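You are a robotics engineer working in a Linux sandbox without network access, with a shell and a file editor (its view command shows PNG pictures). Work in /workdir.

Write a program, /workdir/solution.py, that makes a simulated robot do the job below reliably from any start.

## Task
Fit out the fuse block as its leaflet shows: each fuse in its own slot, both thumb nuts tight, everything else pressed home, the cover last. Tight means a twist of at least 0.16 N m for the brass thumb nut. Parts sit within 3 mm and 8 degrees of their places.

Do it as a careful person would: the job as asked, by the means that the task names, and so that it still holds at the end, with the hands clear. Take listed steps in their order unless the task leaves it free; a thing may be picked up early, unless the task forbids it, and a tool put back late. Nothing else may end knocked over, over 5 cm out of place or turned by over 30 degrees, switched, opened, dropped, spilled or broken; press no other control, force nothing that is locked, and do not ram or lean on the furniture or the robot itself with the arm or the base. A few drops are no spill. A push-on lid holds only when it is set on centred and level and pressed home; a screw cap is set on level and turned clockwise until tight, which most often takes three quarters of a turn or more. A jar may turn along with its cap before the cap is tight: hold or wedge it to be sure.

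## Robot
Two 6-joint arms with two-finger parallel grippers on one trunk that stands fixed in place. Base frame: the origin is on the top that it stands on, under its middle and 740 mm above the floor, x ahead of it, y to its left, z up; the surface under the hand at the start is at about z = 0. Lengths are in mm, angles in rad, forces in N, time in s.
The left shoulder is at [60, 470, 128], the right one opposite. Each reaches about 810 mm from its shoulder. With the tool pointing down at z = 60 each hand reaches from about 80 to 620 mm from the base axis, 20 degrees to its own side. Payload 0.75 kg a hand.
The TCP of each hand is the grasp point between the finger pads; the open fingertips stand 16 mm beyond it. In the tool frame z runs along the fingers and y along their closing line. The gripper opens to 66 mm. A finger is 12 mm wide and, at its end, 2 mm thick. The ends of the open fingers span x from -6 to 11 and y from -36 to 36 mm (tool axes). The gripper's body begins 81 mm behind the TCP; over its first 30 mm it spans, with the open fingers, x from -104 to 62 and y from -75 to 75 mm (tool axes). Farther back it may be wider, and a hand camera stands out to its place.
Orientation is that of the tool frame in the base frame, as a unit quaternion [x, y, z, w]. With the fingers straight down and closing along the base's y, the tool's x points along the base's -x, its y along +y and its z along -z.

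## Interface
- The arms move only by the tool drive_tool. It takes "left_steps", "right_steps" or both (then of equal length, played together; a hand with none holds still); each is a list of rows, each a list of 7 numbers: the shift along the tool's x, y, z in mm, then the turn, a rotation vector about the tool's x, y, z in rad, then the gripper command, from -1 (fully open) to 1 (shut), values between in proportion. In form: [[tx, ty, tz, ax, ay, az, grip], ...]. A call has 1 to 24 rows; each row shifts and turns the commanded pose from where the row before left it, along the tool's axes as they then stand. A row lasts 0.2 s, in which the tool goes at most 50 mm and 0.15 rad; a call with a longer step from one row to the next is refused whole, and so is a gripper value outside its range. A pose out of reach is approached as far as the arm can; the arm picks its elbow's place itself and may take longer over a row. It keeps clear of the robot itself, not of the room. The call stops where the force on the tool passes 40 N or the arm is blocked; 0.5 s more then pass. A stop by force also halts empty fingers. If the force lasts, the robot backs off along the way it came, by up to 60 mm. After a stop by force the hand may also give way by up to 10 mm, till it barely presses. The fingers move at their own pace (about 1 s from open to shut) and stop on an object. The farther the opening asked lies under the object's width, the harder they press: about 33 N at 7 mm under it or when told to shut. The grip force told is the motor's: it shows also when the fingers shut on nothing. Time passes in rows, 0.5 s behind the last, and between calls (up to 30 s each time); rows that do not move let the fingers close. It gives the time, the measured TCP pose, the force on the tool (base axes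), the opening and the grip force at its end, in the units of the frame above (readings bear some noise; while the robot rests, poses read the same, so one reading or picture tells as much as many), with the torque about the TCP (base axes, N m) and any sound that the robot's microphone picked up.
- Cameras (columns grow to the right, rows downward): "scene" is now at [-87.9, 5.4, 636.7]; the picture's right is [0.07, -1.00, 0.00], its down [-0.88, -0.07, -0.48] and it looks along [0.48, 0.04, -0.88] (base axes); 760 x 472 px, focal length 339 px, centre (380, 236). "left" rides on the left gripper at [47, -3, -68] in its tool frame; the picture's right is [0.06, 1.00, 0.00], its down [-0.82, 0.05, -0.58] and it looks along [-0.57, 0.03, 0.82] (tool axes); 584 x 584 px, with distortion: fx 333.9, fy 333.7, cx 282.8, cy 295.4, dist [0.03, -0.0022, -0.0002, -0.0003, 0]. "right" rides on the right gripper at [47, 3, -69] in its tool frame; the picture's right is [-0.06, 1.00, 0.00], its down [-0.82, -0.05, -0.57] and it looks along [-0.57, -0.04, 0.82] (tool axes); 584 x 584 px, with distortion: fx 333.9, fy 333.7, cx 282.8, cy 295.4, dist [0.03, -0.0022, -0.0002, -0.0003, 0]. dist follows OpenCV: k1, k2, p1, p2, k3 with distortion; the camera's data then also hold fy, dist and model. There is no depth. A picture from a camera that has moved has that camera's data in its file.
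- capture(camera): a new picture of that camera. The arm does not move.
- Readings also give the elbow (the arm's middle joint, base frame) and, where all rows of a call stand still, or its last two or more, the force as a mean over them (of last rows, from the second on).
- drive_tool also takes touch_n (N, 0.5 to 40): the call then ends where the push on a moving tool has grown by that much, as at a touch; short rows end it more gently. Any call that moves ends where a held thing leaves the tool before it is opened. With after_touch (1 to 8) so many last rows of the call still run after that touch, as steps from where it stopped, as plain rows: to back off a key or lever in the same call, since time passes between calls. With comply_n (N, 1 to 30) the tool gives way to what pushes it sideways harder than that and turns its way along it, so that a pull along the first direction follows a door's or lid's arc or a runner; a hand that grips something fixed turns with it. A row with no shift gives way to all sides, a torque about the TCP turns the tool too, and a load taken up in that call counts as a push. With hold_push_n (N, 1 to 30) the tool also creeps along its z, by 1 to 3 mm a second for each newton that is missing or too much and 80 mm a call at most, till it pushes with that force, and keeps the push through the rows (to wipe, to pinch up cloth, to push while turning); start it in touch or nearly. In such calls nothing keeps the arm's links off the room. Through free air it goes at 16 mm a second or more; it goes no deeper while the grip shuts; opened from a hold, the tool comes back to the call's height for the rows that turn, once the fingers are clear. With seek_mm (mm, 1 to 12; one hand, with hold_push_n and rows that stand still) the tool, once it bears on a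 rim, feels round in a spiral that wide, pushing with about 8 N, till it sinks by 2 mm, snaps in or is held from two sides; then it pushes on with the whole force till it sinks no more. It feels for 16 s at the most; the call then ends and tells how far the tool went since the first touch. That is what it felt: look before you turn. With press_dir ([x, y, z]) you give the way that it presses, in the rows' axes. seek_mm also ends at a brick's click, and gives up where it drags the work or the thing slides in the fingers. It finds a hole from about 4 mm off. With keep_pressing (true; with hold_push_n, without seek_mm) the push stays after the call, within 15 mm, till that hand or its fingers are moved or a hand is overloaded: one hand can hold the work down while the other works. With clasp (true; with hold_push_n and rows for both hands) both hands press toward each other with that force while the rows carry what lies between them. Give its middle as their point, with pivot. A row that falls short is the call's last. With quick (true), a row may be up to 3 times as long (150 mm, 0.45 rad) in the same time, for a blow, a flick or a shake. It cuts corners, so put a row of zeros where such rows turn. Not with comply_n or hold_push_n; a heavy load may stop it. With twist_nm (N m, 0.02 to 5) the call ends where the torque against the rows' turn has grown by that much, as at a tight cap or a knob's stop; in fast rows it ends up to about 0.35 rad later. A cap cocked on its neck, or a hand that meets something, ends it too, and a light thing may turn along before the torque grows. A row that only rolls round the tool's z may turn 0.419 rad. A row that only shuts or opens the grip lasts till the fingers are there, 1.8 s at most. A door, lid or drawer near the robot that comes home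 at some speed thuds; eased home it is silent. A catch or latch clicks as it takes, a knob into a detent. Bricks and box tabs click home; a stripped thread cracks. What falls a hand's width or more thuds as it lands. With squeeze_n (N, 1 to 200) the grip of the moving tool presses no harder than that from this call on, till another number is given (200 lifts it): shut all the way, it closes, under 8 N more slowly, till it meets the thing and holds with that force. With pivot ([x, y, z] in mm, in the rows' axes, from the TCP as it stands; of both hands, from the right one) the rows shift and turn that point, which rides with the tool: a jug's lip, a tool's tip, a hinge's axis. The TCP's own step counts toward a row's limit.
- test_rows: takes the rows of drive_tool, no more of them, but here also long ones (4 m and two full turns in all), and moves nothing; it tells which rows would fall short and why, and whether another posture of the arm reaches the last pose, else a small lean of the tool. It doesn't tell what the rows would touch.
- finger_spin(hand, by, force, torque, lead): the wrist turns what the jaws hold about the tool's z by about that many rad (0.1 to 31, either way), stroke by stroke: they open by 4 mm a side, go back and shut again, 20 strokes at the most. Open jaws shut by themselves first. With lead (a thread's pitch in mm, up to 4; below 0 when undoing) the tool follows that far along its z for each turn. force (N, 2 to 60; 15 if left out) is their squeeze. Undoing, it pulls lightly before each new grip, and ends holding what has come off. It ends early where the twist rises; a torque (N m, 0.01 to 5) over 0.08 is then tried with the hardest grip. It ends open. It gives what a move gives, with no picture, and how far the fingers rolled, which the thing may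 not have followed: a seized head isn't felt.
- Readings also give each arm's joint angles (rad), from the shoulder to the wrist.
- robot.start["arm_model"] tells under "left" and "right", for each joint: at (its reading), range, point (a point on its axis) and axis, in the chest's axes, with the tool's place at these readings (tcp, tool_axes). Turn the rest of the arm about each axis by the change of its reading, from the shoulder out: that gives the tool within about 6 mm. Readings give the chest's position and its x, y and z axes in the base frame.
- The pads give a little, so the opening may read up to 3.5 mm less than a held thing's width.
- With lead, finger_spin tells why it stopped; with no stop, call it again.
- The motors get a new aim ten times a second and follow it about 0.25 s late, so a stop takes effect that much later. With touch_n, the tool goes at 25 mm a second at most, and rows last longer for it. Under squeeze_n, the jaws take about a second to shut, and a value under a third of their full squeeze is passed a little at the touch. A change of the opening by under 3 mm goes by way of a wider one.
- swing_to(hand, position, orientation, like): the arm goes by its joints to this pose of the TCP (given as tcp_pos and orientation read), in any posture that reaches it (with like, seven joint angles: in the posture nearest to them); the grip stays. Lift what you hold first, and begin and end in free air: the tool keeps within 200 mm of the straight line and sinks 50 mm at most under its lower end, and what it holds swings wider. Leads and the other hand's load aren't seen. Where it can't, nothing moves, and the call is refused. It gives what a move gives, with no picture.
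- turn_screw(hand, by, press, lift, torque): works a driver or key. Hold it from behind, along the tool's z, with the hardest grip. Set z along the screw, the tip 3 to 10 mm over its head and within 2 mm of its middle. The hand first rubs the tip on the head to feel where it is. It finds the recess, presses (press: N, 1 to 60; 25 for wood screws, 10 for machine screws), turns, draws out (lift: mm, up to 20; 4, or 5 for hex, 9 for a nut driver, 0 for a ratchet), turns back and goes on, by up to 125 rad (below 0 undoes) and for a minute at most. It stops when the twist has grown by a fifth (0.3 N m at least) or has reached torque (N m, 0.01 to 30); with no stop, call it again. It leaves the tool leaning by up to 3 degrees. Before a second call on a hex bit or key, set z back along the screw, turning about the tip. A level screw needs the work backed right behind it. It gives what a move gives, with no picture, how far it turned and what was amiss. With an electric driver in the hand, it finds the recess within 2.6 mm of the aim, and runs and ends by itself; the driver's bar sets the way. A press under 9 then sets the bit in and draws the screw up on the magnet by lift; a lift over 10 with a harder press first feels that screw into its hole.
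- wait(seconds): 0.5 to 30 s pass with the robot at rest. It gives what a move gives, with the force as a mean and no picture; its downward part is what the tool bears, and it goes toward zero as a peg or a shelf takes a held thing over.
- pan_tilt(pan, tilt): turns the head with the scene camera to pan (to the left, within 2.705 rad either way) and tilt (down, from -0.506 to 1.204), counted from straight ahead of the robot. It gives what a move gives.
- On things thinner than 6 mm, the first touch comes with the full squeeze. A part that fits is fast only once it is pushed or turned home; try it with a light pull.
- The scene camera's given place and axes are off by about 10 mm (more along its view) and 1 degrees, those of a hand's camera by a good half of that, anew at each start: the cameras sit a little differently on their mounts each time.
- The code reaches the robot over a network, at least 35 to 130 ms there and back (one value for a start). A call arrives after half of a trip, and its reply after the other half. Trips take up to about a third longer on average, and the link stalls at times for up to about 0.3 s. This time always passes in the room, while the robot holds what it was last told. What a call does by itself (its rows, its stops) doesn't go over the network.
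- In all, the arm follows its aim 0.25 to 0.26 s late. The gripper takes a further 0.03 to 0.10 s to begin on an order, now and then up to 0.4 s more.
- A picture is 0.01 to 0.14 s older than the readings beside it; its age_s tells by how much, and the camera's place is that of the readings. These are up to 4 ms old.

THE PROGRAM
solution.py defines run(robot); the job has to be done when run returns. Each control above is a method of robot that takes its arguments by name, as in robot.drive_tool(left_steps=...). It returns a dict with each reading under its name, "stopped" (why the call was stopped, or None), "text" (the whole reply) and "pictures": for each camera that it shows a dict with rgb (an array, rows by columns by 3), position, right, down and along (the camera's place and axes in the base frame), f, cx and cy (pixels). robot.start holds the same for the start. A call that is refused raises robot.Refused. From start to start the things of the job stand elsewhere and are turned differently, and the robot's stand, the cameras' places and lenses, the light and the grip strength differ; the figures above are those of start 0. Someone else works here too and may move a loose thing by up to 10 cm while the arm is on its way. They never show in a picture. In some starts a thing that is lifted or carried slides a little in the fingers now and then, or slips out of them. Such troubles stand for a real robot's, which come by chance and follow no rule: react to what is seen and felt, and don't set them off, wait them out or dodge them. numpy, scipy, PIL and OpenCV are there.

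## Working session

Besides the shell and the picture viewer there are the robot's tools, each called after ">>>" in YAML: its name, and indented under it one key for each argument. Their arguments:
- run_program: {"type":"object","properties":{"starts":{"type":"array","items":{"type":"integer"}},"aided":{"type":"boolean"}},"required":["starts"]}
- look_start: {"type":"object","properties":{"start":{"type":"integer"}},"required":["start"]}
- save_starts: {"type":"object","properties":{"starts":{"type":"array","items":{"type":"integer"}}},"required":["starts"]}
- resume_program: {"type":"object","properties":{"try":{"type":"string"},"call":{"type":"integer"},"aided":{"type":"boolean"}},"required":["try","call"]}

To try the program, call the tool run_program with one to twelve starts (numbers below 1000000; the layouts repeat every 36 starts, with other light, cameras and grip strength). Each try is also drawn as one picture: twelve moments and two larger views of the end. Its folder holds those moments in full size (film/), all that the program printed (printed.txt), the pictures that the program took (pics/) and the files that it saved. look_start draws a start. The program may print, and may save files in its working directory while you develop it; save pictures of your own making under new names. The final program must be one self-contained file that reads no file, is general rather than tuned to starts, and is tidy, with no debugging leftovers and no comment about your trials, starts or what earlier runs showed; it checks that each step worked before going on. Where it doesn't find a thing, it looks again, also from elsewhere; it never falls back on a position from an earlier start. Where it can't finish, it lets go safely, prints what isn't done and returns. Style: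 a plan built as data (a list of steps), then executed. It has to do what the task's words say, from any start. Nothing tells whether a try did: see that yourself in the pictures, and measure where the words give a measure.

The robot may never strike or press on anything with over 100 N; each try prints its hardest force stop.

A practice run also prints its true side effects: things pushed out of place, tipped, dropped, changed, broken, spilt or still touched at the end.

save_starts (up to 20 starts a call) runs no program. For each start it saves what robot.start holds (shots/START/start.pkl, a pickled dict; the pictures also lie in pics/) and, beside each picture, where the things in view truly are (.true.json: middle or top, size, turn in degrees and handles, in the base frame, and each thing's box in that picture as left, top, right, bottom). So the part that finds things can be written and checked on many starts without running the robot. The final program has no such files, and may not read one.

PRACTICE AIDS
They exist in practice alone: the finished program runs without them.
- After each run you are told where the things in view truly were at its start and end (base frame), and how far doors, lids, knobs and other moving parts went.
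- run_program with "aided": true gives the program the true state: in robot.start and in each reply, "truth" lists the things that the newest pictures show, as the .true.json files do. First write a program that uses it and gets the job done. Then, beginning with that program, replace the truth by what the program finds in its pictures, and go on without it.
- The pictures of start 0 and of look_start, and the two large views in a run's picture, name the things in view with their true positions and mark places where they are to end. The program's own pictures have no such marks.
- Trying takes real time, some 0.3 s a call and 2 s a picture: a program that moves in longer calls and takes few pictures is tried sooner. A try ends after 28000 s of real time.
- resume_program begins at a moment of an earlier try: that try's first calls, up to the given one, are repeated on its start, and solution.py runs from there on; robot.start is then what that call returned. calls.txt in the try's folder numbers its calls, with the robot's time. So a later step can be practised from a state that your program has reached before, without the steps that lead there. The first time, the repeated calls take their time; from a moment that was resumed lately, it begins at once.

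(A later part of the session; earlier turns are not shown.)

```bash
cd /workdir; cat src/p5*.py src/p6*.py src/p7*.py
```

```text
# ---------------------------------------------------------------- keeping clear; a thing is an array of its corners

STUD_XS, STUD_Y, STUD_TOP = (28.1, -28.1), -73.0, 28.5
REST_SIZE, LEAFLET_WIDTH = (124, 224, 14), 420


def cuboid(length, width, height, at):
    return apply(at, list(product((-length / 2, length / 2), (-width / 2, width / 2), (0, height))))


def column(radius, height, at):
    return apply(at, [[radius * np.cos(a), radius * np.sin(a), height] for a in np.arange(12) * PI / 6])


def robot_things():
    things = [column(50, 50, shift()), column(33, 400, shift()), column(31, 400, shift(-15))]
    for y in (-470, 470):
        things += [column(103, 20, shift(60, y)), column(80, 150, shift(60, y)), cuboid(200, 140, 60, shift(-70, y))]
    return things


def block_things(block):
    foot = block @ shift(z=-BLOCK_TOP)
    things = [cuboid(*size, foot) for size in ((142, 258, 8), (118, 198, 14), (28, 240, 17), (108, 190, BLOCK_TOP))]
    return things + [column(3, STUD_TOP, block @ shift(x, STUD_Y)) for x in STUD_XS]


def leaflet_things(foot):
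    """The leaflet, which leans back from its foot, as a flight of steps."""
    return [cuboid(200 - 0.7 * height, LEAFLET_WIDTH + 10, height + 22, foot @ shift(100 + 0.35 * height))
            for height in range(0, 265, 22)]


class Relief:
    """The height of the things over each point of the table, each thing widened by a margin."""

    CORNER = np.array([-200, -850])

    def __init__(self, things, margin=0):
        self.heights = np.zeros((1050, 1700), np.int16)
        for corners in sorted(things, key=lambda corners: corners[:, 2].max()):
            outline = cv2.convexHull(np.int32((corners[:, :2] - self.CORNER)[:, ::-1] * 16))
            top = round(corners[:, 2].max())
            cv2.fillConvexPoly(self.heights, outline, top, shift=4)
            if margin:
                cv2.polylines(self.heights, [outline], True, top, 2 * margin, shift=4)

    def __call__(self, points):
        cells = np.clip(np.int32(points[..., :2] - self.CORNER + 0.5), 0, np.array(self.heights.shape) - 1)
        return self.heights[cells[..., 0], cells[..., 1]]

    def hides(self, points, eye):
        """Which points cannot be seen from the eye."""
        rays = (eye - points) / np.maximum(eye[2] - points[..., 2:], 1)
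        return np.any([self(points + rise * rays) > points[..., 2] + rise for rise in (8, 16, 26, 45, 80, 120)], 0)


def lattice(low, high, pitch):
    """Points on the surface of a box."""
    axes = [np.linspace(a, b, int(np.ceil((b - a) / pitch)) + 1) for a, b in zip(low, high)]
    points = np.array(list(product(*axes)))
    return points[np.any((points == low) | (points == high), 1)]


def finger_points():
    """Points on the finger that lies toward the tool's +y, when the jaws are shut."""
    return np.array([[x, y, TIP[2] - depth] for depth in np.r_[0:20:4, 20:101:8]
                     for x in np.linspace(max(-2 - 0.24 * depth, -22), min(8.3 + 0.28 * depth, 26), 3)
                     for y in (0, min(2 + 0.28 * depth + 0.002 * depth ** 2, 28))])


TIP = np.array([3.2, 0, 17])   # the middle of the fingers' ends, in the tool frame
FINGER = finger_points()
PALM = np.vstack([lattice([-25, -75, -115], [25, 75, -81], 17), lattice([34, -15, -95], [62, 15, -58], 15),
                  lattice([-104, -26, -160], [-25, 26, -111], 18), lattice([-40, -45, -215], [40, 45, -115], 25)])


def hand_points(opening):
    finger = FINGER + [0, opening / 2, 0]
    return np.vstack([finger, finger * [1, -1, 1], PALM])


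class Room:
    """The things that a hand has to keep clear of."""

    MARGINS = (1, 4, 10, 22)

    def __init__(self, things):
        self.ground = Relief(things)
        self.widened = [Relief(things, margin) for margin in self.MARGINS]

    def margin(self, pose, points):
        """The widest margin that points in the tool frame keep; those near the fingertips may stand on things."""
        placed = apply(pose, points)
        heed = np.clip((TIP[2] - points[:, 2]) / 100, 0, 1)
        kept = 0
        for margin, relief in zip(self.MARGINS, self.widened):
            if np.any(placed[:, 2] + 0.3 < relief(placed) + heed * (margin + 3)):
                break
            kept = margin
        return kept

    def route(self, arm, goal, points):
        """The postures that lead the points to the goal with the least close passing."""
        def risk(path):
            total = 0.0
            for start, end in zip([arm.q, *path], path):
                span = np.abs(end - start) @ [500, 500, 400, 150, 200, 100]
                shares = np.linspace(0, 1, int(span / 15) + 2)[1:]
                for share in shares:
                    placed = apply(arm.pose(start + share * (end - start)), points)
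                    near, wide = (np.min(placed[:, 2] - relief(placed)) for relief in self.widened[1::2])
                    total += span / len(shares) * (1 + 30 * (wide < 25) + 1000 * (near < 4))
            return total

        def raised(q, height):
            lifted = arm.nearest(shift(z=max(0, height - arm.pose(q)[2, 3])) @ arm.pose(q))
            return q if lifted is None or abs(lifted[5] - q[5]) > 1.5 else lifted

        paths = [[goal]] + [[raised(arm.q, height), raised(goal, height), goal] for height in (110, 160, 210, 270)]
        start, end = paths[3][:2]
        aside = arm.solve(pointing([270, 0.6 * arm.chain.shoulder[1], 250]))
        paths.append([start, np.r_[aside[:5], start[5]], np.r_[aside[:5], end[5]], end, goal])
        return min(paths, key=risk)


def pointing(point, yaw=0.0, lean=0.0, toward=None):
    """A tool pose with the camera looking along the yaw, and the wrist leant toward a bearing (or along the yaw)."""
    toward = yaw if toward is None else toward
    return shift(*point) @ turn(z=toward) @ turn(y=lean) @ turn(z=yaw - toward) @ DOWN
# ---------------------------------------------------------------- the parts; each has its origin at its foot, z up as fitted

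UPRIGHT, ON_SIDE, ON_END, ON_HEAD = np.eye(4), turn(x=PI / 2), turn(y=PI / 2), turn(x=PI)
ROUND = 12   # the number of turns about z that stand for all turns


@dataclass(eq=False)
class Kind:
    name: str
    shape: list           # its solids, the body first
    paint: str            # the colour by which it is searched for
    patch: tuple          # length, width and height of that colour as it lies
    sure: float           # the match from which a fit to pictures is taken for it
    turns: int            # how many turns about z leave it the same
    lies: tuple           # the ways in which it can rest, the usual one first
    widths: tuple         # of the body, for fingers that close along x, y and z (0: not so)
    pinch: tuple          # how high the fingers take it, and how far their ends reach beyond that
    entry: float          # how high over its seat it meets the studs or the slots
    bite: float           # how far beyond that it is first sent
    push: float           # the force that snaps it home, in N (0: it only rests there)
    lean: float = 30      # how far the hand may lean to fit it, in degrees

    @cached_property
    def corners(self):
        return np.vstack([solid.corners for solid in self.shape] + [np.zeros(3)])

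    @cached_property
    def middle(self):
        return self.shape[0].corners.mean(0)

    @cached_property
    def radius(self):
        return norm(self.corners[:, :2]).max()

    def laid(self, point, attitude):
        """The pose in that attitude that rests on the height of the point, with the body over it."""
        middle = apply(attitude, self.middle)
        return shift(*point - np.r_[middle[:2], apply(attitude, self.corners)[:, 2].min()]) @ attitude

    def things(self, pose):
        return [apply(pose, solid.corners) for solid in self.shape]


def blades(length, height, places, paint):
    return [box(length, 0.8, 0, height, paint=paint, at=place) for place in places]


def fuse(colour):
    shape = [box(19, 6, 8, 20, paint=colour)] + blades(5.2, 8, [shift(-4.63), shift(4.63)], None)
    return Kind(f"{colour} fuse", shape, colour, (13, 13, 5), 0.4, 2, (ON_SIDE, ON_HEAD, UPRIGHT, ON_END), (19, 6, 20),
                (15.5, 3.5), 7, 1.5, 20, lean=45)


STRIP = Kind("main fuse strip", [box(24, 18, 0, 14, paint="purple"), box(76, 16, 0, 1.6, paint="copper"),
                                 *(drum(4, 1.6, 1.7, at=shift(x)) for x in STUD_XS)],
             "purple", (20, 20, 12), 0.4, 2, (UPRIGHT, ON_HEAD, ON_SIDE), (0, 18, 14), (8, 4.5), 26, 5, 0)
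NUT = Kind("thumb nut", [drum(11.8, 4, 13, paint="brass"), drum(3.2, 13, 13.1)],
           "brass", (22, 22, 12), 0.44, ROUND, (UPRIGHT, ON_HEAD, ON_SIDE), (23, 0, 9), (8.5, 4.5), 19, 5, 0)
BOOT = Kind("stud boot", [drum(7.5, 0, 15, taper=0.83, paint="red")],
            "red", (13, 13, 12), 0.59, ROUND, (UPRIGHT, ON_SIDE, ON_HEAD), (15, 0, 15), (8.5, 4.5), 10.5, 5, 15)
RELAY = Kind("relay", [box(28, 28, 11, 36.3, paint="black grey"),
                       *blades(6.3, 11, [turn(z=i * PI / 2) @ shift(y=8.42) for i in range(4)], None)],
             "black grey", (28, 28, 34), 0.35, 4, (UPRIGHT, ON_SIDE, ON_HEAD), (28, 0, 0), (26, 7), 10.5, 1.5, 30)
FLASHER = Kind("flasher", [drum(14.7, 11, 44.5)],
               "grey", (27, 27, 45), 0.33, ROUND, (UPRIGHT, ON_SIDE, ON_HEAD), (29, 0, 0), (29, 8), 10.5, 1.5, 30, lean=0)
COVER = Kind("cover", [box(54.5, 12.8, 70.5, 95, paint="black"), box(197, 117, 0, 70.5)],
             "black", (54, 13, 92), 0.45, 2, (UPRIGHT,), (54.5, 13, 0), (83, 9), 26, 5, 27)
FUSES = [fuse(colour) for colour in ("red", "yellow", "orange", "green", "blue", "white")]
FLASHER_BLADES = blades(6.3, 11, [shift(y=-6), shift(y=6)], "brass")
# ---------------------------------------------------------------- finding things in pictures

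def patch_filter(length, width, yaw, pitch):
    """Weights that give a patch's mean less that of a band round it. A patch as long as wide is round."""
    half = int((np.hypot(length, width) / 2 + 12) / pitch) + 1
    x, y = np.mgrid[-half:half + 1, -half:half + 1] * pitch
    along, across = np.cos(yaw) * x + np.sin(yaw) * y, np.cos(yaw) * y - np.sin(yaw) * x
    outside = (np.hypot(x, y) - length / 2 if length == width
               else np.maximum(np.abs(along) - length / 2, np.abs(across) - width / 2))
    patch, band = outside <= 0, (outside > 4) & (outside <= 12)
    return np.float32(patch / patch.sum() - band / band.sum())


class Chart:
    """Several views laid over a stretch of the ground."""

    PITCH = 2

    def __init__(self, views, ground, low, high):
        grid = np.mgrid[low[0]:high[0]:self.PITCH, low[1]:high[1]:self.PITCH]
        self.points = np.dstack([*grid, ground(np.dstack(grid))]).astype(np.float32)
        self.views, lifted = views, self.points + [0, 0, 12]
        self.open = [(norm(lifted - view.pose[:3, 3]) < 2.4 * view.pose[2, 3]) & ~ground.hides(lifted, view.pose[:3, 3])
                     for view in views]

    def peaks(self, paint, patch, allowed, yaws=(0,), count=9):
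        """The places, best first, where the views agree on a patch of the paint: (score, pose on the ground)."""
        painted, seen = np.zeros(self.points.shape[:2]), 0.3
        for view, in_sight in zip(self.views, self.open):
            pixels = view.project(self.points + [0, 0, patch[2]])
            in_sight = in_sight & view.shows(pixels)
            painted, seen = painted + sample(view.paint(paint), pixels) * in_sight, seen + in_sight
        scores = np.array([cv2.filter2D(np.float32(painted / seen / 255), -1, patch_filter(*patch[:2], yaw, self.PITCH))
                           for yaw in yaws])
        best, found = scores.max(0) * allowed, []
        while len(found) < count and best.max() > 0.05:
            cell = np.unravel_index(np.argmax(best), best.shape)
            found.append((best[cell], shift(*self.points[cell]) @ turn(z=yaws[np.argmax(scores[:, cell[0], cell[1]])])))
            best[norm(self.points[..., :2] - self.points[cell][:2]) < 0.6 * max(patch[:2]) + 10] = 0
        return found


def best_views(views, point):
    return sorted(views, key=lambda view: norm(view.pose[:3, 3] - point) + 1000 * ~view.shows(view.project(point), 25))[:3]


def recognise(kind, views, point, ground, screens, any_way=False):
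    """The pose near the point in which a part of the kind, lying as usual or in any way, fits best, and its match."""
    random = np.random.default_rng(0)
    lies, count, tilt = (kind.lies[:1] + kind.lies, 600, 0.35) if any_way else (kind.lies[:1], 40, 0)
    starts = []
    for i in range(count):
        spot = point + random.normal(size=3) * 2.5
        attitude = turn(*random.normal(size=2) * tilt * (i % 3 > 0)) @ turn(z=2 * PI * i / count) @ lies[i % len(lies)]
        starts.append(kind.laid(np.r_[spot[:2], ground(spot)], attitude))
    spread = [2, 2, 2, 0.2, 0.2, 0.2] if any_way else [2.5, 2.5, 1, 0, 0, 0.1]
    return fit(kind.shape, views, starts, spread, screens=screens, ground=ground, effort=4000 if any_way else 500)


def identify(kind, views, point, ground, screens):
    """The pose of a part of the kind near the point, or None if there is none."""
    pose, match = recognise(kind, views, point, ground, screens)
    note("level", kind.name, pose[:3, 3], match)  #DBG
    if match < min(kind.sure + 0.2, 0.62) and len(kind.lies) > 1:
        other, other_match = recognise(kind, views, point, ground, screens, any_way=True)
        note("free", other[:3, 3], other[2, :3], other_match)  #DBG
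        if other_match - 0.1 > match or match < kind.sure:
            pose, match = other, other_match - 0.1
    if match < kind.sure:
        return None
    if kind.turns == ROUND:
        pose = pose @ turn(z=np.arctan2(-pose[2, 0], pose[2, 1]))   # its x level, for the fingers to close along
    corners = apply(pose, kind.corners)
    return shift(z=np.clip(np.max(ground(corners) - corners[:, 2]), -3, 3) * (np.ptp(ground(corners)) == 0)) @ pose
```

```bash
cd /workdir; cat src/p8*.py src/p9*.py
```

```text
# ---------------------------------------------------------------- what is known of the table, and how to learn more

# Poses of the left hand, mirrored for the right: x, y, z, then yaw, pitch and roll in degrees.
PARKED = (330, 420, 280, 0, 0, 0)
OVER_BLOCK = ((30, 0, 190, 0, 10, 0), (10, 10, 150, -80, 0, 0), (0, -10, 140, 80, 10, 0), (0, 30, 130, 0, 15, -20),
              (0, 30, 130, -90, -30, 0))
OVER_TABLE = ((200, 60, 280, 0, 30, 0), (400, 140, 280, 45, 30, 0), (380, 380, 280, 20, 25, 0),
              (410, 380, 280, -90, 30, 0), (130, 440, 250, -90, 25, 0))
TABLE = ((-60, -640), (700, 640))


def mirrored(arm, x, y, z, yaw, pitch, roll):
    side = np.sign(arm.chain.shoulder[1])
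    return shift(x, side * y, z) @ turn(z=side * yaw * DEG) @ turn(y=pitch * DEG) @ turn(x=side * roll * DEG) @ DOWN


def apart(a, b):
    return norm((a - b)[..., :2])


@dataclass(eq=False)
class Hint:
    """A patch of colour that may be a part."""
    kind: Kind
    score: float
    point: np.ndarray


class Bench:
    """The arms, the things on the table, and the looks that find them."""

    def __init__(self, robot, kinds):
        self.arms = [Arm(robot, side) for side in ("left", "right")]
        self.calibration = Calibration(self.arms)
        self.fixed = robot_things()
        self.loose = list(kinds)   # the parts that are yet to be fitted
        self.cover = None          # its pose while it stands on the table
        self.hints = []
        self.strays = set()        # the kinds that may have come to lie on the block

    @property
    def block(self):
        return self.calibration.block

    @property
    def screens(self):
        return [box(108, 190, 8 - BLOCK_TOP, 0, at=self.block)]

    def nearest_first(self, point):
        return sorted(self.arms, key=lambda arm: apart(arm.chain.shoulder, point))

    def room(self, hints=True):
        things = self.fixed + (COVER.things(self.cover) if self.cover is not None else [])
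        for hint in self.hints:
            if hints and hint.score > 0.5 and hint.kind is not COVER and hint.point[2] < BLOCK_TOP:
                things.append(column(0.75 * hint.kind.patch[0], hint.point[2] + hint.kind.patch[2] + 2, shift(*hint.point[:2])))
        return Room(things)

    def forget(self, kind, pose):
        """Takes a part that is about to be picked up out of the obstacles."""
        self.hints = [hint for hint in self.hints if apart(hint.point, apply(pose, kind.middle)) > 0.5 * kind.radius + 14]
        if kind is COVER:
            self.cover = None

    def travel(self, arm, q, load=np.zeros((0, 3)), rest=1, alone=True):
        """Takes the arm, with the points of its load, to the posture; the other arm makes way first."""
        for other in self.arms:
            if alone and other is not arm:
                self.park(other)
        if q is None:
            raise Setback(f"the {arm.side} arm does not reach there")
        arm.follow(self.room().route(arm, q, np.vstack([hand_points(arm.opening), load])), rest)

    def park(self, arm):
        if arm.miss(mirrored(arm, *PARKED)) > 30:
            self.travel(arm, arm.solve(mirrored(arm, *PARKED)), rest=0, alone=False)

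    def look_from(self, arm, q):
        arm.grip = -1.0
        self.travel(arm, q, rest=2)
        return arm.look()

    def calibrate(self):
        """Finds the block, and from it and the fingers where each hand and its camera truly are."""
        for arm in self.arms:
            arm.swing(arm.solve(mirrored(arm, *PARKED)))
        for arm in self.arms:
            views, sighted = [], 0
            for guess in ((250, 0), (250, 120), (250, -120), (330, 0), (180, 0)):
                for spot in OVER_BLOCK:
                    middle = guess if self.block is None else self.block[:2, 3]
                    views.append(self.look_from(arm, arm.nearest(shift(*middle) @ mirrored(arm, *spot))))
                    sighted += self.calibration.add_block(views[-1], search=True)
                    if self.block is None:
                        break
                if sighted >= 4:
                    break
            fingers = self.calibration.add_fingers(views)
            note("calibrated", arm.side, sighted, len(views), fingers)  #DBG
            if sighted < 3:
                raise Setback(f"the {arm.side} camera does not find the block")
            self.calibration.update()
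        self.fixed += block_things(self.block)
        note("block", self.block[:3, 3], heading(self.block) / DEG)  #DBG

    def survey(self):
        """Looks over the whole table."""
        views = []
        for arm in self.arms[::-1]:
            own = [self.look_from(arm, arm.nearest(mirrored(arm, *spot))) for spot in OVER_TABLE]
            arm.table_colour = np.median([view.table_colour() for view in own], 0).astype(np.float32)
            views += own
        return views

    def take_stock(self):
        """Finds the leaflet, the fuse rest and the cover, and notes where the other parts seem to lie."""
        views = self.survey()
        chart = Chart(views, Relief(self.fixed), *TABLE)
        beyond = (chart.points[..., 0] > self.block[0, 3] + 90) & (chart.points[..., 0] < 600)
        for _, foot in chart.peaks("paper", (12, LEAFLET_WIDTH, 6), beyond, np.arange(-6, 7, 1.5) * DEG, 1):
            self.fixed += leaflet_things(foot @ shift(-10))
            note("leaflet", foot[:3, 3])  #DBG
        for _, rest in chart.peaks("wood", REST_SIZE, 1, count=1):
            self.fixed.append(cuboid(*REST_SIZE, shift(*rest[:2, 3])))
            note("rest", rest[:3, 3])  #DBG
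        self.take_hints(views, *TABLE)
        fits = [recognise(COVER, views, hint.point, Relief(self.fixed), self.screens)
                for hint in self.hints if hint.kind is COVER]
        note("covers", [(pose[:2, 3].round(), round(match, 2)) for pose, match in fits])  #DBG
        if fits:
            self.cover = max(fits, key=lambda found: found[1])[0]
            self.hints = [hint for hint in self.hints if apart(hint.point, self.cover[:3, 3]) > 50]
            self.hints.append(Hint(COVER, 1, self.cover[:3, 3]))

    def take_hints(self, views, low, high):
        """Adds the patches that the views show in that stretch to the hints, in place of those that they repeat."""
        ground = Relief(self.fixed)
        chart = Chart(views, ground, low, high)
        in_reach = np.min([apart(chart.points, arm.chain.shoulder) for arm in self.arms], 0) < 690
        in_reach &= (chart.points[..., 0] > -40) & (Relief(robot_things(), 12)(chart.points) == 0)
        on_table = in_reach & (chart.points[..., 2] < 18)
        on_block = (chart.points[..., 2] == BLOCK_TOP) & (np.abs(apply(inv(self.block), chart.points)[..., 0] - LABEL_X) > 8)
        for kind in dict.fromkeys(self.loose):
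            allowed = on_table | (on_block & (kind in self.strays))
            for score, pose in chart.peaks(kind.paint, kind.patch, allowed, np.arange(12 if kind is COVER else 1) * PI / 12):
                point = pose[:3, 3]
                if "grey" in kind.paint and score > 0.25:   # shadows have this colour too, but not the shape
                    score = 0.3 * score + recognise(kind, best_views(views, point), point, ground, self.screens)[1]
                same = [hint for hint in self.hints if hint.kind is kind and apart(hint.point, point) < 20]
                if score > max([0.1] + [0.7 * hint.score for hint in same]):
                    self.hints = [hint for hint in self.hints if hint not in same] + [Hint(kind, score, point)]

    def look_at(self, point, heights=(85, 130)):
        """Two views of the point from different sides, which also renew the hints round it."""
        arm = self.nearest_first(point)[0]
        room, hand = self.room(), hand_points(FULL_OPENING)
        outward = (point - arm.chain.shoulder) * [1, 1, 0]
        bearing = np.arctan2(outward[1], outward[0])
        options = []
        for spin, lean, back, height in product((0, -50, 50, -100, 100), (0, 20, -15, -30), (0, 45, 90, -40), heights):
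            pose = pointing(point - back * outward / norm(outward) + [0, 0, height], bearing + spin * DEG, lean * DEG, bearing)
            q, camera = arm.solve(pose), pose @ arm.mount
            ray, local = point - camera[:3, 3], apply(inv(camera), point)
            across, down = local[:2] / local[2]
            if q is None or abs(across) > 0.25 + max(0, -down - 0.25) or abs(down) > 0.6:
                continue
            cost = norm(ray) + 150 * (1 + ray[2] / norm(ray)) + 0.1 * abs(spin) + 0.3 * abs(lean) + 3 / arm.leeway(q)
            if room.margin(pose, hand) >= 10 and pose[0, 3] > -30:
                options.append((cost + 200 * room.ground.hides(point, camera[:3, 3]), spin, q))
        views = []
        while options and len(views) < 2:
            _, spin, q = min(options, key=lambda option: option[0])
            options = [option for option in options if abs(option[1] - spin) > 60]
            with suppress(Setback):
                views.append(self.look_from(arm, q))
        if views:
            self.hints = [hint for hint in self.hints if apart(hint.point, point) > 45]
            self.take_hints(views, point - 140, point + 140)
        return views

    def look_at_seat(self, kind, seat):
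        """The pose of a part that stands in or over the seat, or None."""
        views = self.look_at(apply(seat, kind.middle))
        starts = [shift(z=height) @ seat for height in np.linspace(-6, kind.entry, 12)]
        pose, match = fit(kind.shape, views, starts, [1, 1, 2, 0.05, 0.05, 0.03], screens=self.screens)
        note("at seat", (inv(seat) @ pose)[:3, 3], match)  #DBG
        return pose if match > kind.sure and apart(pose[:3, 3], seat[:3, 3]) < 3 else None

    def tour_block(self):
        for x, y in product((-65, 65), (-110, 0, 110)):
            yield apply(self.block, [x, y, 10 - BLOCK_TOP])

    def find(self, kind):
        """The pose of a loose part of the kind: looks at the hints, and looks for more where they fail."""
        visited = []

        def follow_hints(least):
            while hints := [hint for hint in self.hints if hint.kind is kind and hint.score > least
                            and all(apart(hint.point, point) > 20 for point in visited)]:
                point = max(hints, key=lambda hint: hint.score).point
                visited.append(point)
                note("look at", kind.name, point, max(hint.score for hint in hints))  #DBG
                views = self.look_at(point + [0, 0, kind.patch[2] / 2])
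                near = [hint for hint in self.hints if hint.kind is kind and apart(hint.point, point) < 40]
                if views and near:
                    point = max(near, key=lambda hint: hint.score).point
                    visited.append(point)
                    pose = identify(kind, views, point, Relief(self.fixed), self.screens)
                    if pose is not None:
                        return pose
            return None

        def sweeps():
            yield 0.35
            for point in visited[:1]:
                self.look_at(point, heights=(190, 230))
            yield 0.18
            for point in self.tour_block():
                self.look_at(point)
                yield 0.3
            self.take_hints(self.survey(), *TABLE)
            visited.clear()
            yield 0.1

        for least in sweeps():
            pose = follow_hints(least)
            if pose is not None:
                return pose
        raise Lost(f"no {kind.name} is to be seen")

    def block_in(self, view):
        """The block's pose as this view puts it, which makes up for what the calibration leaves in its posture."""
        sighting = sight_block(view, self.block, 0.3)
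        if sighting is None:
            note("block not sighted")  #DBG
            return self.block
        step = gap(self.block, view.pose @ inv(sighting[0]))
        note("block here", step[:3], step[3:] / DEG)  #DBG
        return nudge(self.block, step * [1, 1, 0, 0, 0, 1]) if norm(step[:3]) < 4 else self.block

    def free_spots(self):
        """Points on the table with room round them: some that both arms reach, some close to either."""
        grid = np.mgrid[60:520:5, -520:520:5].transpose(1, 2, 0)
        free = 5 * cv2.distanceTransform(np.uint8(self.room().widened[1](grid) == 0), cv2.DIST_L2, 5)
        spans = np.array([apart(grid, arm.chain.shoulder[:2]) for arm in self.arms])
        spots = []
        for excess, enough in [(spans.max(0) - 560, 60)] * 3 + [(np.abs(span - 380) - 80, 130) for span in spans]:
            score = np.minimum(free, enough) - 0.5 * np.maximum(excess, 0) - 0.02 * apart(grid, self.block[:2, 3])
            for spot, _ in spots:
                score[apart(grid, spot[:2]) < 70] = -np.inf
            cell = np.unravel_index(np.argmax(score), score.shape)
            spots.append((np.r_[grid[cell], 0], free[cell]))
        return spots
# ---------------------------------------------------------------- choosing how to hold a part

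STAGE = (22, 47, 0)   # where a fuse is laid on the block, to be taken again at a slant
REGRASP = 3.0         # the cost of putting a part down and taking it again
MARGIN_COSTS = {1: 5.0, 4: 1.2, 10: 0.3, 22: 0.0}
EXACT = ((np.eye(4), 0),)   # by how much a hand may be turned against the part, and at what cost
LOOSE = EXACT + tuple(slack for side in (-1, 1) for slack in (
    (shift(x=side * 3), 1.5), (turn(x=side * 15 * DEG), 3), (turn(z=side * 20 * DEG), 3)))
TOPPLED = EXACT + tuple((turn(y=angle * DEG), 4) for angle in (-35, 35))


@dataclass(eq=False)
class Hold:
    """A way in which an arm holds a part."""
    arm: Arm
    kind: Kind
    width: float
    held: np.ndarray    # the part's pose in the tool frame
    pinch: np.ndarray   # the point of the part that lies between the pads
    turns: int
    cost: float

    @property
    def sound(self):
        """Whether the fingers stand as far apart as the part is wide."""
        return abs(self.arm.opening + 1.2 - self.width) < 3

    @property
    def load(self):
        return apply(self.held, np.vstack([solid.points for solid in self.kind.shape] + [self.kind.corners]))


@dataclass
class Reach:
    """A pose of the hand at a part."""
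    cost: float
    part: np.ndarray   # the part's pose, turned about its axis as the hold needs it
    tool: np.ndarray
    opening: float
    grounded: bool     # whether the fingertips come down to what the part lies on


def holds(arms, kind):
    """All holds, but for turns of the part that leave it the same."""
    (height, beyond), (along_x, along_y, along_z) = kind.pinch, kind.widths
    grips = [(along_x, height, turn(z=PI / 2), 0), (along_y, height, np.eye(4), 0)]
    grips += [(along_z, np.ptp(kind.corners[:, 2]) / 2, turn(x=side * PI / 2), 1.5) for side in (-1, 1)]
    return [Hold(arm, kind, width, inv(shift(z=z) @ jaws @ turn(y=tip * DEG) @ DOWN @ shift(*[0, 0, beyond] - TIP)),
                 np.array([0, 0, z]), kind.turns, cost)
            for arm in arms for width, z, jaws, cost in grips if width for tip in range(-165, 181, 15)]


def best_reach(hold, pose, room, slacks=EXACT, seating=False, shunned=()):
    """The cheapest pose in which the hand has that hold on a part at the pose, or None."""
    arm, kind, best = hold.arm, hold.kind, None
    pinch = shift(*apply(hold.held, hold.pinch))
    for spin, (slack, cost) in product(range(hold.turns), slacks):
        part = pose @ turn(z=2 * PI * spin / hold.turns)
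        tool = part @ inv(hold.held) @ pinch @ slack @ inv(pinch)
        lean = np.arccos(np.clip(-tool[2, 2], -1, 1)) / DEG
        if lean > (kind.lean + 12 if seating else 50):
            continue
        cost += hold.cost + (lean / 20) ** 2 + 6 * (lean > 38 and tool[2, 3] < BLOCK_TOP)
        cost += 0.5 * ((tool @ arm.mount)[2, 2] > -0.4 and not seating)   # the camera sees the part at a graze
        cost += 5 * sum(norm(gap(tool, other) * LEVER) < 30 for other in shunned)
        if (best and cost >= best.cost) or arm.solve(tool) is None:
            continue
        if slacks is TOPPLED:
            tool = shift(z=np.min(apply(part, kind.corners)[:, 2]) - np.min(apply(tool, hold.load)[:, 2])) @ tool
        for play, extra in ((8, 0),) if seating else ((14, 0), (7, 1)):
            opening = min(hold.width + play, FULL_OPENING)
            hand = hand_points(opening)
            tips = apply(tool, hand[hand[:, 2] > TIP[2] - 10])
            rise = np.max(room.widened[0](tips) + 0.5 - tips[:, 2])
            raised = shift(z=max(rise, 0)) @ tool
            postures = [arm.solve(shift(z=height) @ raised) for height in (0, 20)]
            if rise > (0 if seating else 4.5) or any(q is None for q in postures) or abs(postures[0] - postures[1]).max() > 1:
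                continue
            total = cost + extra + MARGIN_COSTS.get(room.margin(raised, hand), np.inf) + 0.1 / min(map(arm.leeway, postures))
            total += 1.5 * max(0, rise - 1.5) * (lean < 38)
            if total < (best.cost if best else np.inf):
                best = Reach(total, part, raised, opening, rise > 0)
    return best


def put_slacks(kind):
    return TOPPLED if kind in FUSES else EXACT


def stages(bench, kind):
    """The poses in which a part may be put down on its way."""
    lies = [lie for lie in kind.lies if lie is kind.lies[0] or lie is ON_SIDE]
    poses = [kind.laid(spot, turn(z=quarter * PI / 2) @ lie) for spot, free in bench.free_spots() if free > kind.radius + 8
             for lie in lies for quarter in range(1 if lie is UPRIGHT and kind.turns > 2 else 4)]
    if kind in FUSES:
        poses += [bench.block @ kind.laid(np.array(STAGE), turn(z=yaw) @ ON_SIDE) for yaw in (0, PI)]
    return poses


def plan_pick(bench, room, kind, pose, seat, shunned):
    """The cheapest way from the pose to the seat: the first hold, its reach, and where to put the part down (or None)."""
    def reaches(place, **options):
        return {hold: reach for hold in choices if (reach := best_reach(hold, place, room, **options))}

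    def cheapest(picks):
        return min(((reach.cost + onward[hold][0], hold) for hold, reach in picks.items() if hold in onward),
                   key=lambda choice: choice[0], default=(np.inf, None))

    choices = holds(bench.arms, kind)
    picks = reaches(pose, slacks=LOOSE, shunned=shunned)
    onward = {hold: (reach.cost, None) for hold, reach in reaches(seat, seating=True).items()}
    if picks and cheapest(picks)[0] > min(reach.cost for reach in picks.values()) + min(onward.values(), default=[0])[0] + REGRASP:
        stops = [(stage, reaches(stage, slacks=put_slacks(kind)), reaches(stage, shunned=shunned))
                 for stage in stages(bench, kind)]
        for stage, puts, retakes in 3 * stops:
            rest = REGRASP + cheapest(retakes)[0]
            for hold, put in puts.items():
                if put.cost + rest < onward.get(hold, [np.inf])[0]:
                    onward[hold] = put.cost + rest, stage
    cost, hold = cheapest(picks)
    note("plan", kind.name, len(picks), cost)  #DBG
    return hold and (hold, picks[hold], onward[hold][1])
```

```bash
cd /workdir; cat src/pa*.py; cat dev/rep.py dev/sub.py
```

```text
# ---------------------------------------------------------------- the work

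ATTEMPTS = 7
NUT_THREAD = 5.5   # how far a nut runs on the thread
TIGHT = 0.21       # the twist to which it is taken, in N m
SHOWING = (300, 100, 270, -110, -60, 0)   # the left hand shows the flasher's blades to the right one, or mirrored


class Fitter:
    """Picks up, carries and fits the parts."""

    def __init__(self, bench):
        self.bench = bench
        self.hold = None     # of the part in hand
        self.shunned = []    # poses of a hand in which a pick has failed

    def carry(self, tool, rest=1):
        self.bench.travel(self.hold.arm, self.hold.arm.nearest(tool), self.hold.load, rest)
        self.check_hold()

    def check_hold(self):
        if not self.hold.sound:
            raise Setback(f"the fingers stand {self.hold.arm.opening} mm apart on the {self.hold.kind.name}")

    def pick(self, hold, reach):
        arm, kind, tool = hold.arm, hold.kind, reach.tool
        up = np.array([0, 0, 1]) - tool[2, 1] * tool[:3, 1]   # between the fingers' planes
        clear = apply(reach.part, kind.corners)[:, 2].max() - apply(tool, TIP)[2] + 6
        arm.set_opening(reach.opening)
        self.bench.travel(arm, arm.nearest(shift(*up * (clear + 14)) @ tool), rest=2)
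        view = arm.look()
        ray = (reach.part - view.pose)[:3, 3]
        spread = [2.5 * (ray[2] / norm(ray)) ** 2, 2.5, 0, 0, 0, 0.04 * (kind.turns != ROUND)]
        seen, match = fit(kind.shape, [view], reach.part, spread, turn(z=np.arctan2(ray[1], ray[0])),
                          self.bench.screens, effort=200)
        note("hover", arm.side, gap(reach.part, seen)[:3], gap(reach.part, seen)[5] / DEG, match)  #DBG
        if match < 0.7 * kind.sure or norm(gap(reach.part, seen)[:3]) > 8:
            raise Setback(f"the {kind.name} is not where it was seen")
        tool = seen @ inv(reach.part) @ tool
        arm.settle(shift(*up * clear) @ tool)
        arm.move(shift(z=-1.2 * reach.grounded) @ tool, learn=False)
        note("down", gap(tool, arm.pose())[:3])  #DBG
        if (arm.pose() - tool)[2, 3] > 1.5:
            arm.move(shift(z=-1 - 1.2 * reach.grounded) @ tool, learn=False)
        if arm.miss(tool) > 3.5 or (arm.pose() - tool)[2, 3] > 3:
            raise Setback(f"the fingers do not get down beside the {kind.name}")
        arm.set_opening(0, squeeze_n=200)
        arm.drive([], rest=1)
        offset = apply(inv(arm.pose()) @ seen, hold.pinch) - apply(hold.held, hold.pinch)
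        self.hold = replace(hold, held=shift(*offset * [1, 0, 1]) @ hold.held)
        note("shut", offset, arm.opening, arm.reply[arm.side + "_finger_force"])  #DBG
        self.check_hold()
        arm.rise(35)
        self.check_hold()

    def look_in_hand(self):
        """Takes a picture, and corrects the hold along the fingers' width, where the grip does not centre the part."""
        hold, view = self.hold, self.hold.arm.look()
        seen, match = fit(hold.kind.shape, [view], view.hand @ hold.held, [2, 0, 0, 0, 0, 0], view.hand, effort=100)
        note("in hand", gap(hold.held, inv(view.hand) @ seen)[0], match)  #DBG
        note_truth(hold, view)  #DBG
        if match > 0.25:
            hold.held = inv(view.hand) @ seen
        return view

    def release(self, opening):
        arm = self.hold.arm
        arm.press(3)
        arm.set_opening(opening)
        self.hold = None
        arm.rise(40)

    def put_down(self, stage):
        hold, arm = self.hold, self.hold.arm
        reach = best_reach(hold, stage, self.bench.room(), put_slacks(hold.kind))
        if reach is None:
            raise Setback(f"there is no room to put the {hold.kind.name} down")
        note("put", arm.side, stage[:3, 3], reach.cost)  #DBG
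        self.carry(shift(z=22) @ reach.tool)
        arm.move(shift(z=5) @ reach.tool, 40)
        arm.move(shift(z=-1) @ reach.tool, 12, learn=False)
        self.bench.hints.append(Hint(hold.kind, 1, np.r_[apply(stage, hold.kind.middle)[:2], apply(stage, hold.kind.corners)[:, 2].min()]))
        self.release(reach.opening)

    def fetch(self, kind, pose, seat):
        """Gets the part into a hold in which it can be fitted, putting it down on the way where need be."""
        bench = self.bench
        for _ in range(4):
            bench.forget(kind, pose)
            plan = (plan_pick(bench, bench.room(), kind, pose, seat, self.shunned)
                    or plan_pick(bench, bench.room(hints=False), kind, pose, seat, self.shunned))
            try:
                if not plan:
                    raise Setback(f"no hand gets at the {kind.name}")
                hold, reach, stage = plan
                note("pick", hold.arm.side, reach.tool[:3, 3], "z", reach.tool[:3, 2], "x", reach.tool[:3, 0], reach.opening, reach.cost, hold.arm.solve(reach.tool))  #DBG
                self.shunned.append(reach.tool)
                self.pick(hold, reach)
                self.shunned.pop()
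            except Setback:
                bench.hints.append(Hint(kind, 1, apply(pose, kind.middle) * [1, 1, 0]))
                raise
            if stage is None:
                return
            self.put_down(stage)
            pose = identify(kind, [hold.arm.look()], bench.hints[-1].point, Relief(bench.fixed), bench.screens)
            if pose is None:
                bench.strays.add(kind)
                pose = bench.find(kind)
        raise Setback(f"the {kind.name} does not come into a hold that serves")

    def find_blades(self):
        """Shows the flasher's underside to the other hand's camera, to learn which way its blades run."""
        hold, bench = self.hold, self.bench
        watcher = bench.arms[hold.arm is bench.arms[0]]
        self.carry(mirrored(hold.arm, *SHOWING), rest=3)
        for elevation, bearing in ((20, -70), (10, -90), (25, -55)):
            tips = apply(hold.arm.pose() @ hold.held, [0, 0, 5])
            aim = mirrored(watcher, 0, 0, 0, bearing, -elevation - 30, 0)
            ray = mirrored(watcher, 0, 0, 0, bearing, -elevation - 90, 0)[:3, 2]
            bench.travel(watcher, watcher.solve(shift(*tips - 120 * ray - (aim @ watcher.mount)[:3, 3]) @ aim), rest=3, alone=False)
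            view = watcher.look()
            part = hold.arm.pose() @ hold.held
            starts = [part @ turn(z=i * PI / 18) for i in range(18)]
            seen, match = fit(FLASHER_BLADES, [view], starts, [3, 3, 1, 0, 0, 0.1], part, effort=1500)
            note("blades", (inv(part) @ seen)[:3, 3], heading(inv(part) @ seen) / DEG, match)  #DBG
            if match > 0.3:
                hold.held, hold.turns = hold.held @ turn(z=heading(inv(part) @ seen)), 2
                return
        raise Setback("the flasher's blades are not to be made out")

    def insert(self, seat):
        """One try at taking the part in hand home."""
        hold, arm, kind, bench = self.hold, self.hold.arm, self.hold.kind, self.bench
        reach = best_reach(hold, seat, bench.room(hints=False), seating=True)
        if reach is None:
            raise Setback(f"the {kind.name} cannot be fitted as it is held")
        self.carry(shift(z=kind.entry + 15) @ reach.tool, rest=2)
        seat = bench.block_in(self.look_in_hand()) @ inv(bench.block) @ reach.part

        def over_seat(height):
            return shift(z=height) @ seat @ inv(hold.held)

        def offset():
            return (arm.pose() @ hold.held - seat)[:3, 3]

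        def at(tag): note("  ", tag, (inv(seat) @ arm.pose() @ hold.held)[:3, 3], rotvec(inv(seat) @ arm.pose() @ hold.held) / DEG, arm.reply[arm.side + "_contact_force"], arm.opening, arm.sounds)  #DBG
        note("insert", arm.side, reach.tool[:3, 2], reach.cost, arm.q)  #DBG
        arm.sounds = ""
        arm.settle(over_seat(kind.entry + 4))
        at("over")  #DBG
        for height in np.linspace(kind.entry - kind.bite, 0, 2 + int(kind.entry / 8)):
            arm.move(over_seat(height), 12, learn=False)
            at(round(height))  #DBG
            if offset()[2] > max(height + 2, 4.5) or kind.bite < 3:
                arm.seek(max(kind.push, 8), 4)
                at("seek")  #DBG
                if offset()[2] > height + 2:
                    break
            if offset()[2] < 2 or arm.snapped:
                break
        entered = offset()[2] < kind.entry - 2
        for force in (kind.push, kind.push + 8):
            if entered and not (arm.snapped if kind.push else offset()[2] < 2):
                arm.press(force)
                at("press")  #DBG
        self.check_hold()
        if arm.snapped if kind.push else offset()[2] < 2.5 and norm(offset()[:2]) < 6:
            self.release(reach.opening)
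            if kind.push and not arm.snapped:
                raise Setback(f"the {kind.name} has popped out again")
            return True
        if not entered and offset()[2] < kind.entry + 8:   # it stands on the rim, which tells how far it sticks out
            hold.held = inv(arm.pose()) @ shift(z=kind.entry - offset()[2]) @ arm.pose() @ hold.held
        arm.move(over_seat(kind.entry + 15), learn=False)
        return False

    def recover(self, kind):
        """Lays down what is in hand, or notes where it was lost, and lifts the hands."""
        bench, hold = self.bench, self.hold
        bench.strays.add(kind)
        if hold and hold.sound:
            room = bench.room()
            options = [(reach.cost, i, stage) for i, stage in enumerate(stages(bench, kind))
                       if (reach := best_reach(hold, stage, room, put_slacks(kind)))]
            for _, _, stage in sorted(options)[:3]:
                with suppress(Setback):
                    self.put_down(stage)
                    break
        if self.hold:
            bench.hints.append(Hint(kind, 1, apply(hold.arm.pose(), TIP) * [1, 1, 0]))
            self.hold = None
        for arm in bench.arms:
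            if arm.grip == 1:
                arm.set_opening(max(kind.widths) + 8)
            if arm.pose()[2, 3] < 130:
                with suppress(Setback):
                    arm.rise(40)

    def fit(self, kind, seat):
        """Takes a part of the kind from the table to its seat, and a nut on till it is tight."""
        bench, at_seat = self.bench, False
        for _ in range(ATTEMPTS):
            try:
                pose = bench.look_at_seat(kind, seat) if at_seat else None
                if pose is None or kind.push or (pose - seat)[2, 3] > 3:
                    self.fetch(kind, bench.find(kind) if pose is None else pose, seat)
                    if kind is FLASHER:
                        self.find_blades()
                    if not any(self.insert(seat) for _ in range(3)):
                        raise Setback(f"the {kind.name} does not go home")
                if kind is NUT:
                    self.tighten(seat @ shift(z=-NUT_THREAD))
                break
            except Setback as setback:
                print(f"Setback: {setback}.")
                note("SETBACK", setback)  #DBG
                at_seat = (not (self.hold and self.hold.sound)
                           and any(apart(apply(arm.pose(), TIP), seat[:3, 3]) < 25 for arm in bench.arms))
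                self.recover(kind)
                if isinstance(setback, Lost):
                    raise
        else:
            raise Setback(f"the {kind.name} is not in after {ATTEMPTS} attempts")
        bench.loose.remove(kind)
        bench.hints = [hint for hint in bench.hints if hint.kind in bench.loose]
        bench.fixed += kind.things(seat @ shift(z=-NUT_THREAD * (kind is NUT)))

    def tighten(self, seat):
        """Runs the nut down in strokes that keep the fingers off the strip's body, then pulls it tight."""
        bench = self.bench
        middle = heading(bench.block) + PI * ((inv(bench.block) @ seat)[0, 3] > 0)

        def at(yaw, across=0.7):
            return pointing(seat[:3, 3] + [0, 0, 22], middle + yaw * DEG) @ shift(-across)

        def line_up(pose):
            for _ in range(3):
                x, y, z, _, _, roll = gap(np.eye(4), inv(pose) @ arm.pose())
                if abs(x) < 1.4 and abs(y) < 2 and -2.2 < z < 3.2 and abs(roll) < 4 * DEG:
                    break
                arm.settle(shift(z=18) @ pose)
                arm.move(pose, learn=False)

        def stroke(pose, squeeze, angle, step, twist):
            """Gives how far the hand turned till the twist stopped it, or None if it turned freely."""
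            line_up(correction @ pose)
            arm.set_opening(0, squeeze_n=squeeze)
            if abs(arm.opening + 1 - NUT.widths[0]) > 3:
                raise Setback("the nut is not between the fingers")
            before = arm.q[5]
            stop = arm.roll(angle, step, twist_nm=twist)
            turned = (arm.q[5] - before) * arm.chain.sense
            note("stroke", squeeze, turned / DEG, (inv(correction @ pose) @ arm.pose())[:3, 3], arm.opening, arm.reply[arm.side + "_torque"][2], bool(stop), arm.sounds)  #DBG
            arm.set_opening(30)
            arm.roll(-turned, 0.41)
            return turned if stop else None

        choices = [(arm, first) for first in range(45, -1, -5) for arm in bench.nearest_first(seat[:3, 3])
                   if all(arm.solve(at(yaw)) is not None for yaw in range(-45, first + 1, 5))]
        if not choices:
            raise Setback("no hand can turn the nut")
        arm, first = choices[0]
        arm.set_opening(30)
        bench.travel(arm, arm.nearest(shift(z=34) @ at(first)), rest=2)
        correction = bench.block_in(arm.look()) @ inv(bench.block)
        pulls = 0
        for _ in range(50):
            if pulls == 0 and stroke(at(first), 20, (first + 45) * DEG, 0.27, 0.1) is None:
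                continue
            turned = stroke(at(min(first, 20), 2), 200, 0.6, 0.025, TIGHT)
            if pulls and turned is not None and turned < 12 * DEG:
                arm.rise(40)
                return
            pulls = 0 if turned is None else pulls + 1
        raise Setback("the nut does not come tight")


@dataclass
class Step:
    kind: Kind
    seat: np.ndarray   # in the block's frame

    def __str__(self):
        return f"{self.kind.name} at ({self.seat[0, 3]:.0f}, {self.seat[1, 3]:.0f})"


PLAN = [
    Step(STRIP, shift(0, STUD_Y, 2.3)),
    *(Step(NUT, shift(x, STUD_Y, 4 + NUT_THREAD)) for x in STUD_XS),
    *(Step(BOOT, shift(x, STUD_Y, 18)) for x in STUD_XS),
    *(Step(kind, shift(FUSE_X, y, -7)) for kind, y in zip(FUSES[::-1], FUSE_YS[::-1])),
    *(Step(RELAY, shift(SOCKET_X, y, -10.5)) for y in RELAY_YS),
    Step(FLASHER, shift(SOCKET_X, FLASHER_Y, -10.5)),
    Step(COVER, shift(z=-26) @ turn(z=PI / 2)),
]


def run(robot):
    bench = Bench(robot, [step.kind for step in PLAN])
    fitter, remaining = Fitter(bench), list(PLAN)
    try:
        bench.calibrate()
        bench.take_stock()
        while remaining:
            checkpoint(fitter, remaining)  #DBG
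            fitter.fit(remaining[0].kind, bench.block @ remaining[0].seat)
            remaining.pop(0)
        print("The block is fitted out.")
    except Setback as setback:
        print(f"Stopped: {setback}. Not fitted: {'; '.join(map(str, remaining))}.")
    for arm in bench.arms:
        with suppress(Setback):
            bench.park(arm)
"""offline access to a run: states, arms, views"""
import sys, glob, importlib, pickle, lib, fb
from fb import *
from off import crop, show, tile, plane
class R_: pass
class Run:
    def __init__(s,name):
        s.d=name if name.startswith('/') else sorted(glob.glob(f'/workdir/runs/*{name}'))[-1]
        s.log={n:(nm,kw,r) for n,nm,kw,r in lib.read_log(s.d)}; s.states=fb._read(s.d+'/states.pkl')
        r=R_(); r.start=s.log[min(s.log)][2]; r.Refused=Exception
        s.bench=Bench(r,[]); s.at(0)
    def at(s,n):
        st=[x for x in s.states if x['n']<=n] or s.states[:1]
        fb.restore(s.bench,st[-1])
        k=max([m for m in s.log if m<=n and 'left_tcp_pos' in s.log[m][2]],default=min(s.log))
        for a in s.bench.arms: a.read(s.log[k][2])
        return s.bench
    def view(s,n):
        b=s.at(n); (c,p),=s.log[n][2]['pictures'].items(); p=dict(p); p['rgb']=cv2.imread(f'{s.d}/raw/{n:04d}_{c}.png')[...,::-1].copy()
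        a=b.arms[c=='right']; return View(p,a,a.q)
    def pics(s,a=1,b=10**9): return [n for n in s.log if s.log[n][0]=='capture' and a<=n<=b]
    def truth(s,n,name=''): return [t for t in s.log[n][2].get('truth',[]) if name in t['name']]
def full(v,z=1,gam=.7): return cv2.resize(np.uint8((v.rgb[::-1,::-1]/255.)**gam*255),None,fx=z,fy=z,interpolation=cv2.INTER_AREA)
def sub(f,a,b):
    f='/workdir/src/'+f; s=open(f).read(); assert s.count(a)==1,(f,s.count(a),a); open(f,'w').write(s.replace(a,b))
def between(f,a,b,new):
    f='/workdir/src/'+f; s=open(f).read(); i=s.index(a); j=s.index(b,i) if b else len(s); open(f,'w').write(s[:i]+new+s[j:])
```

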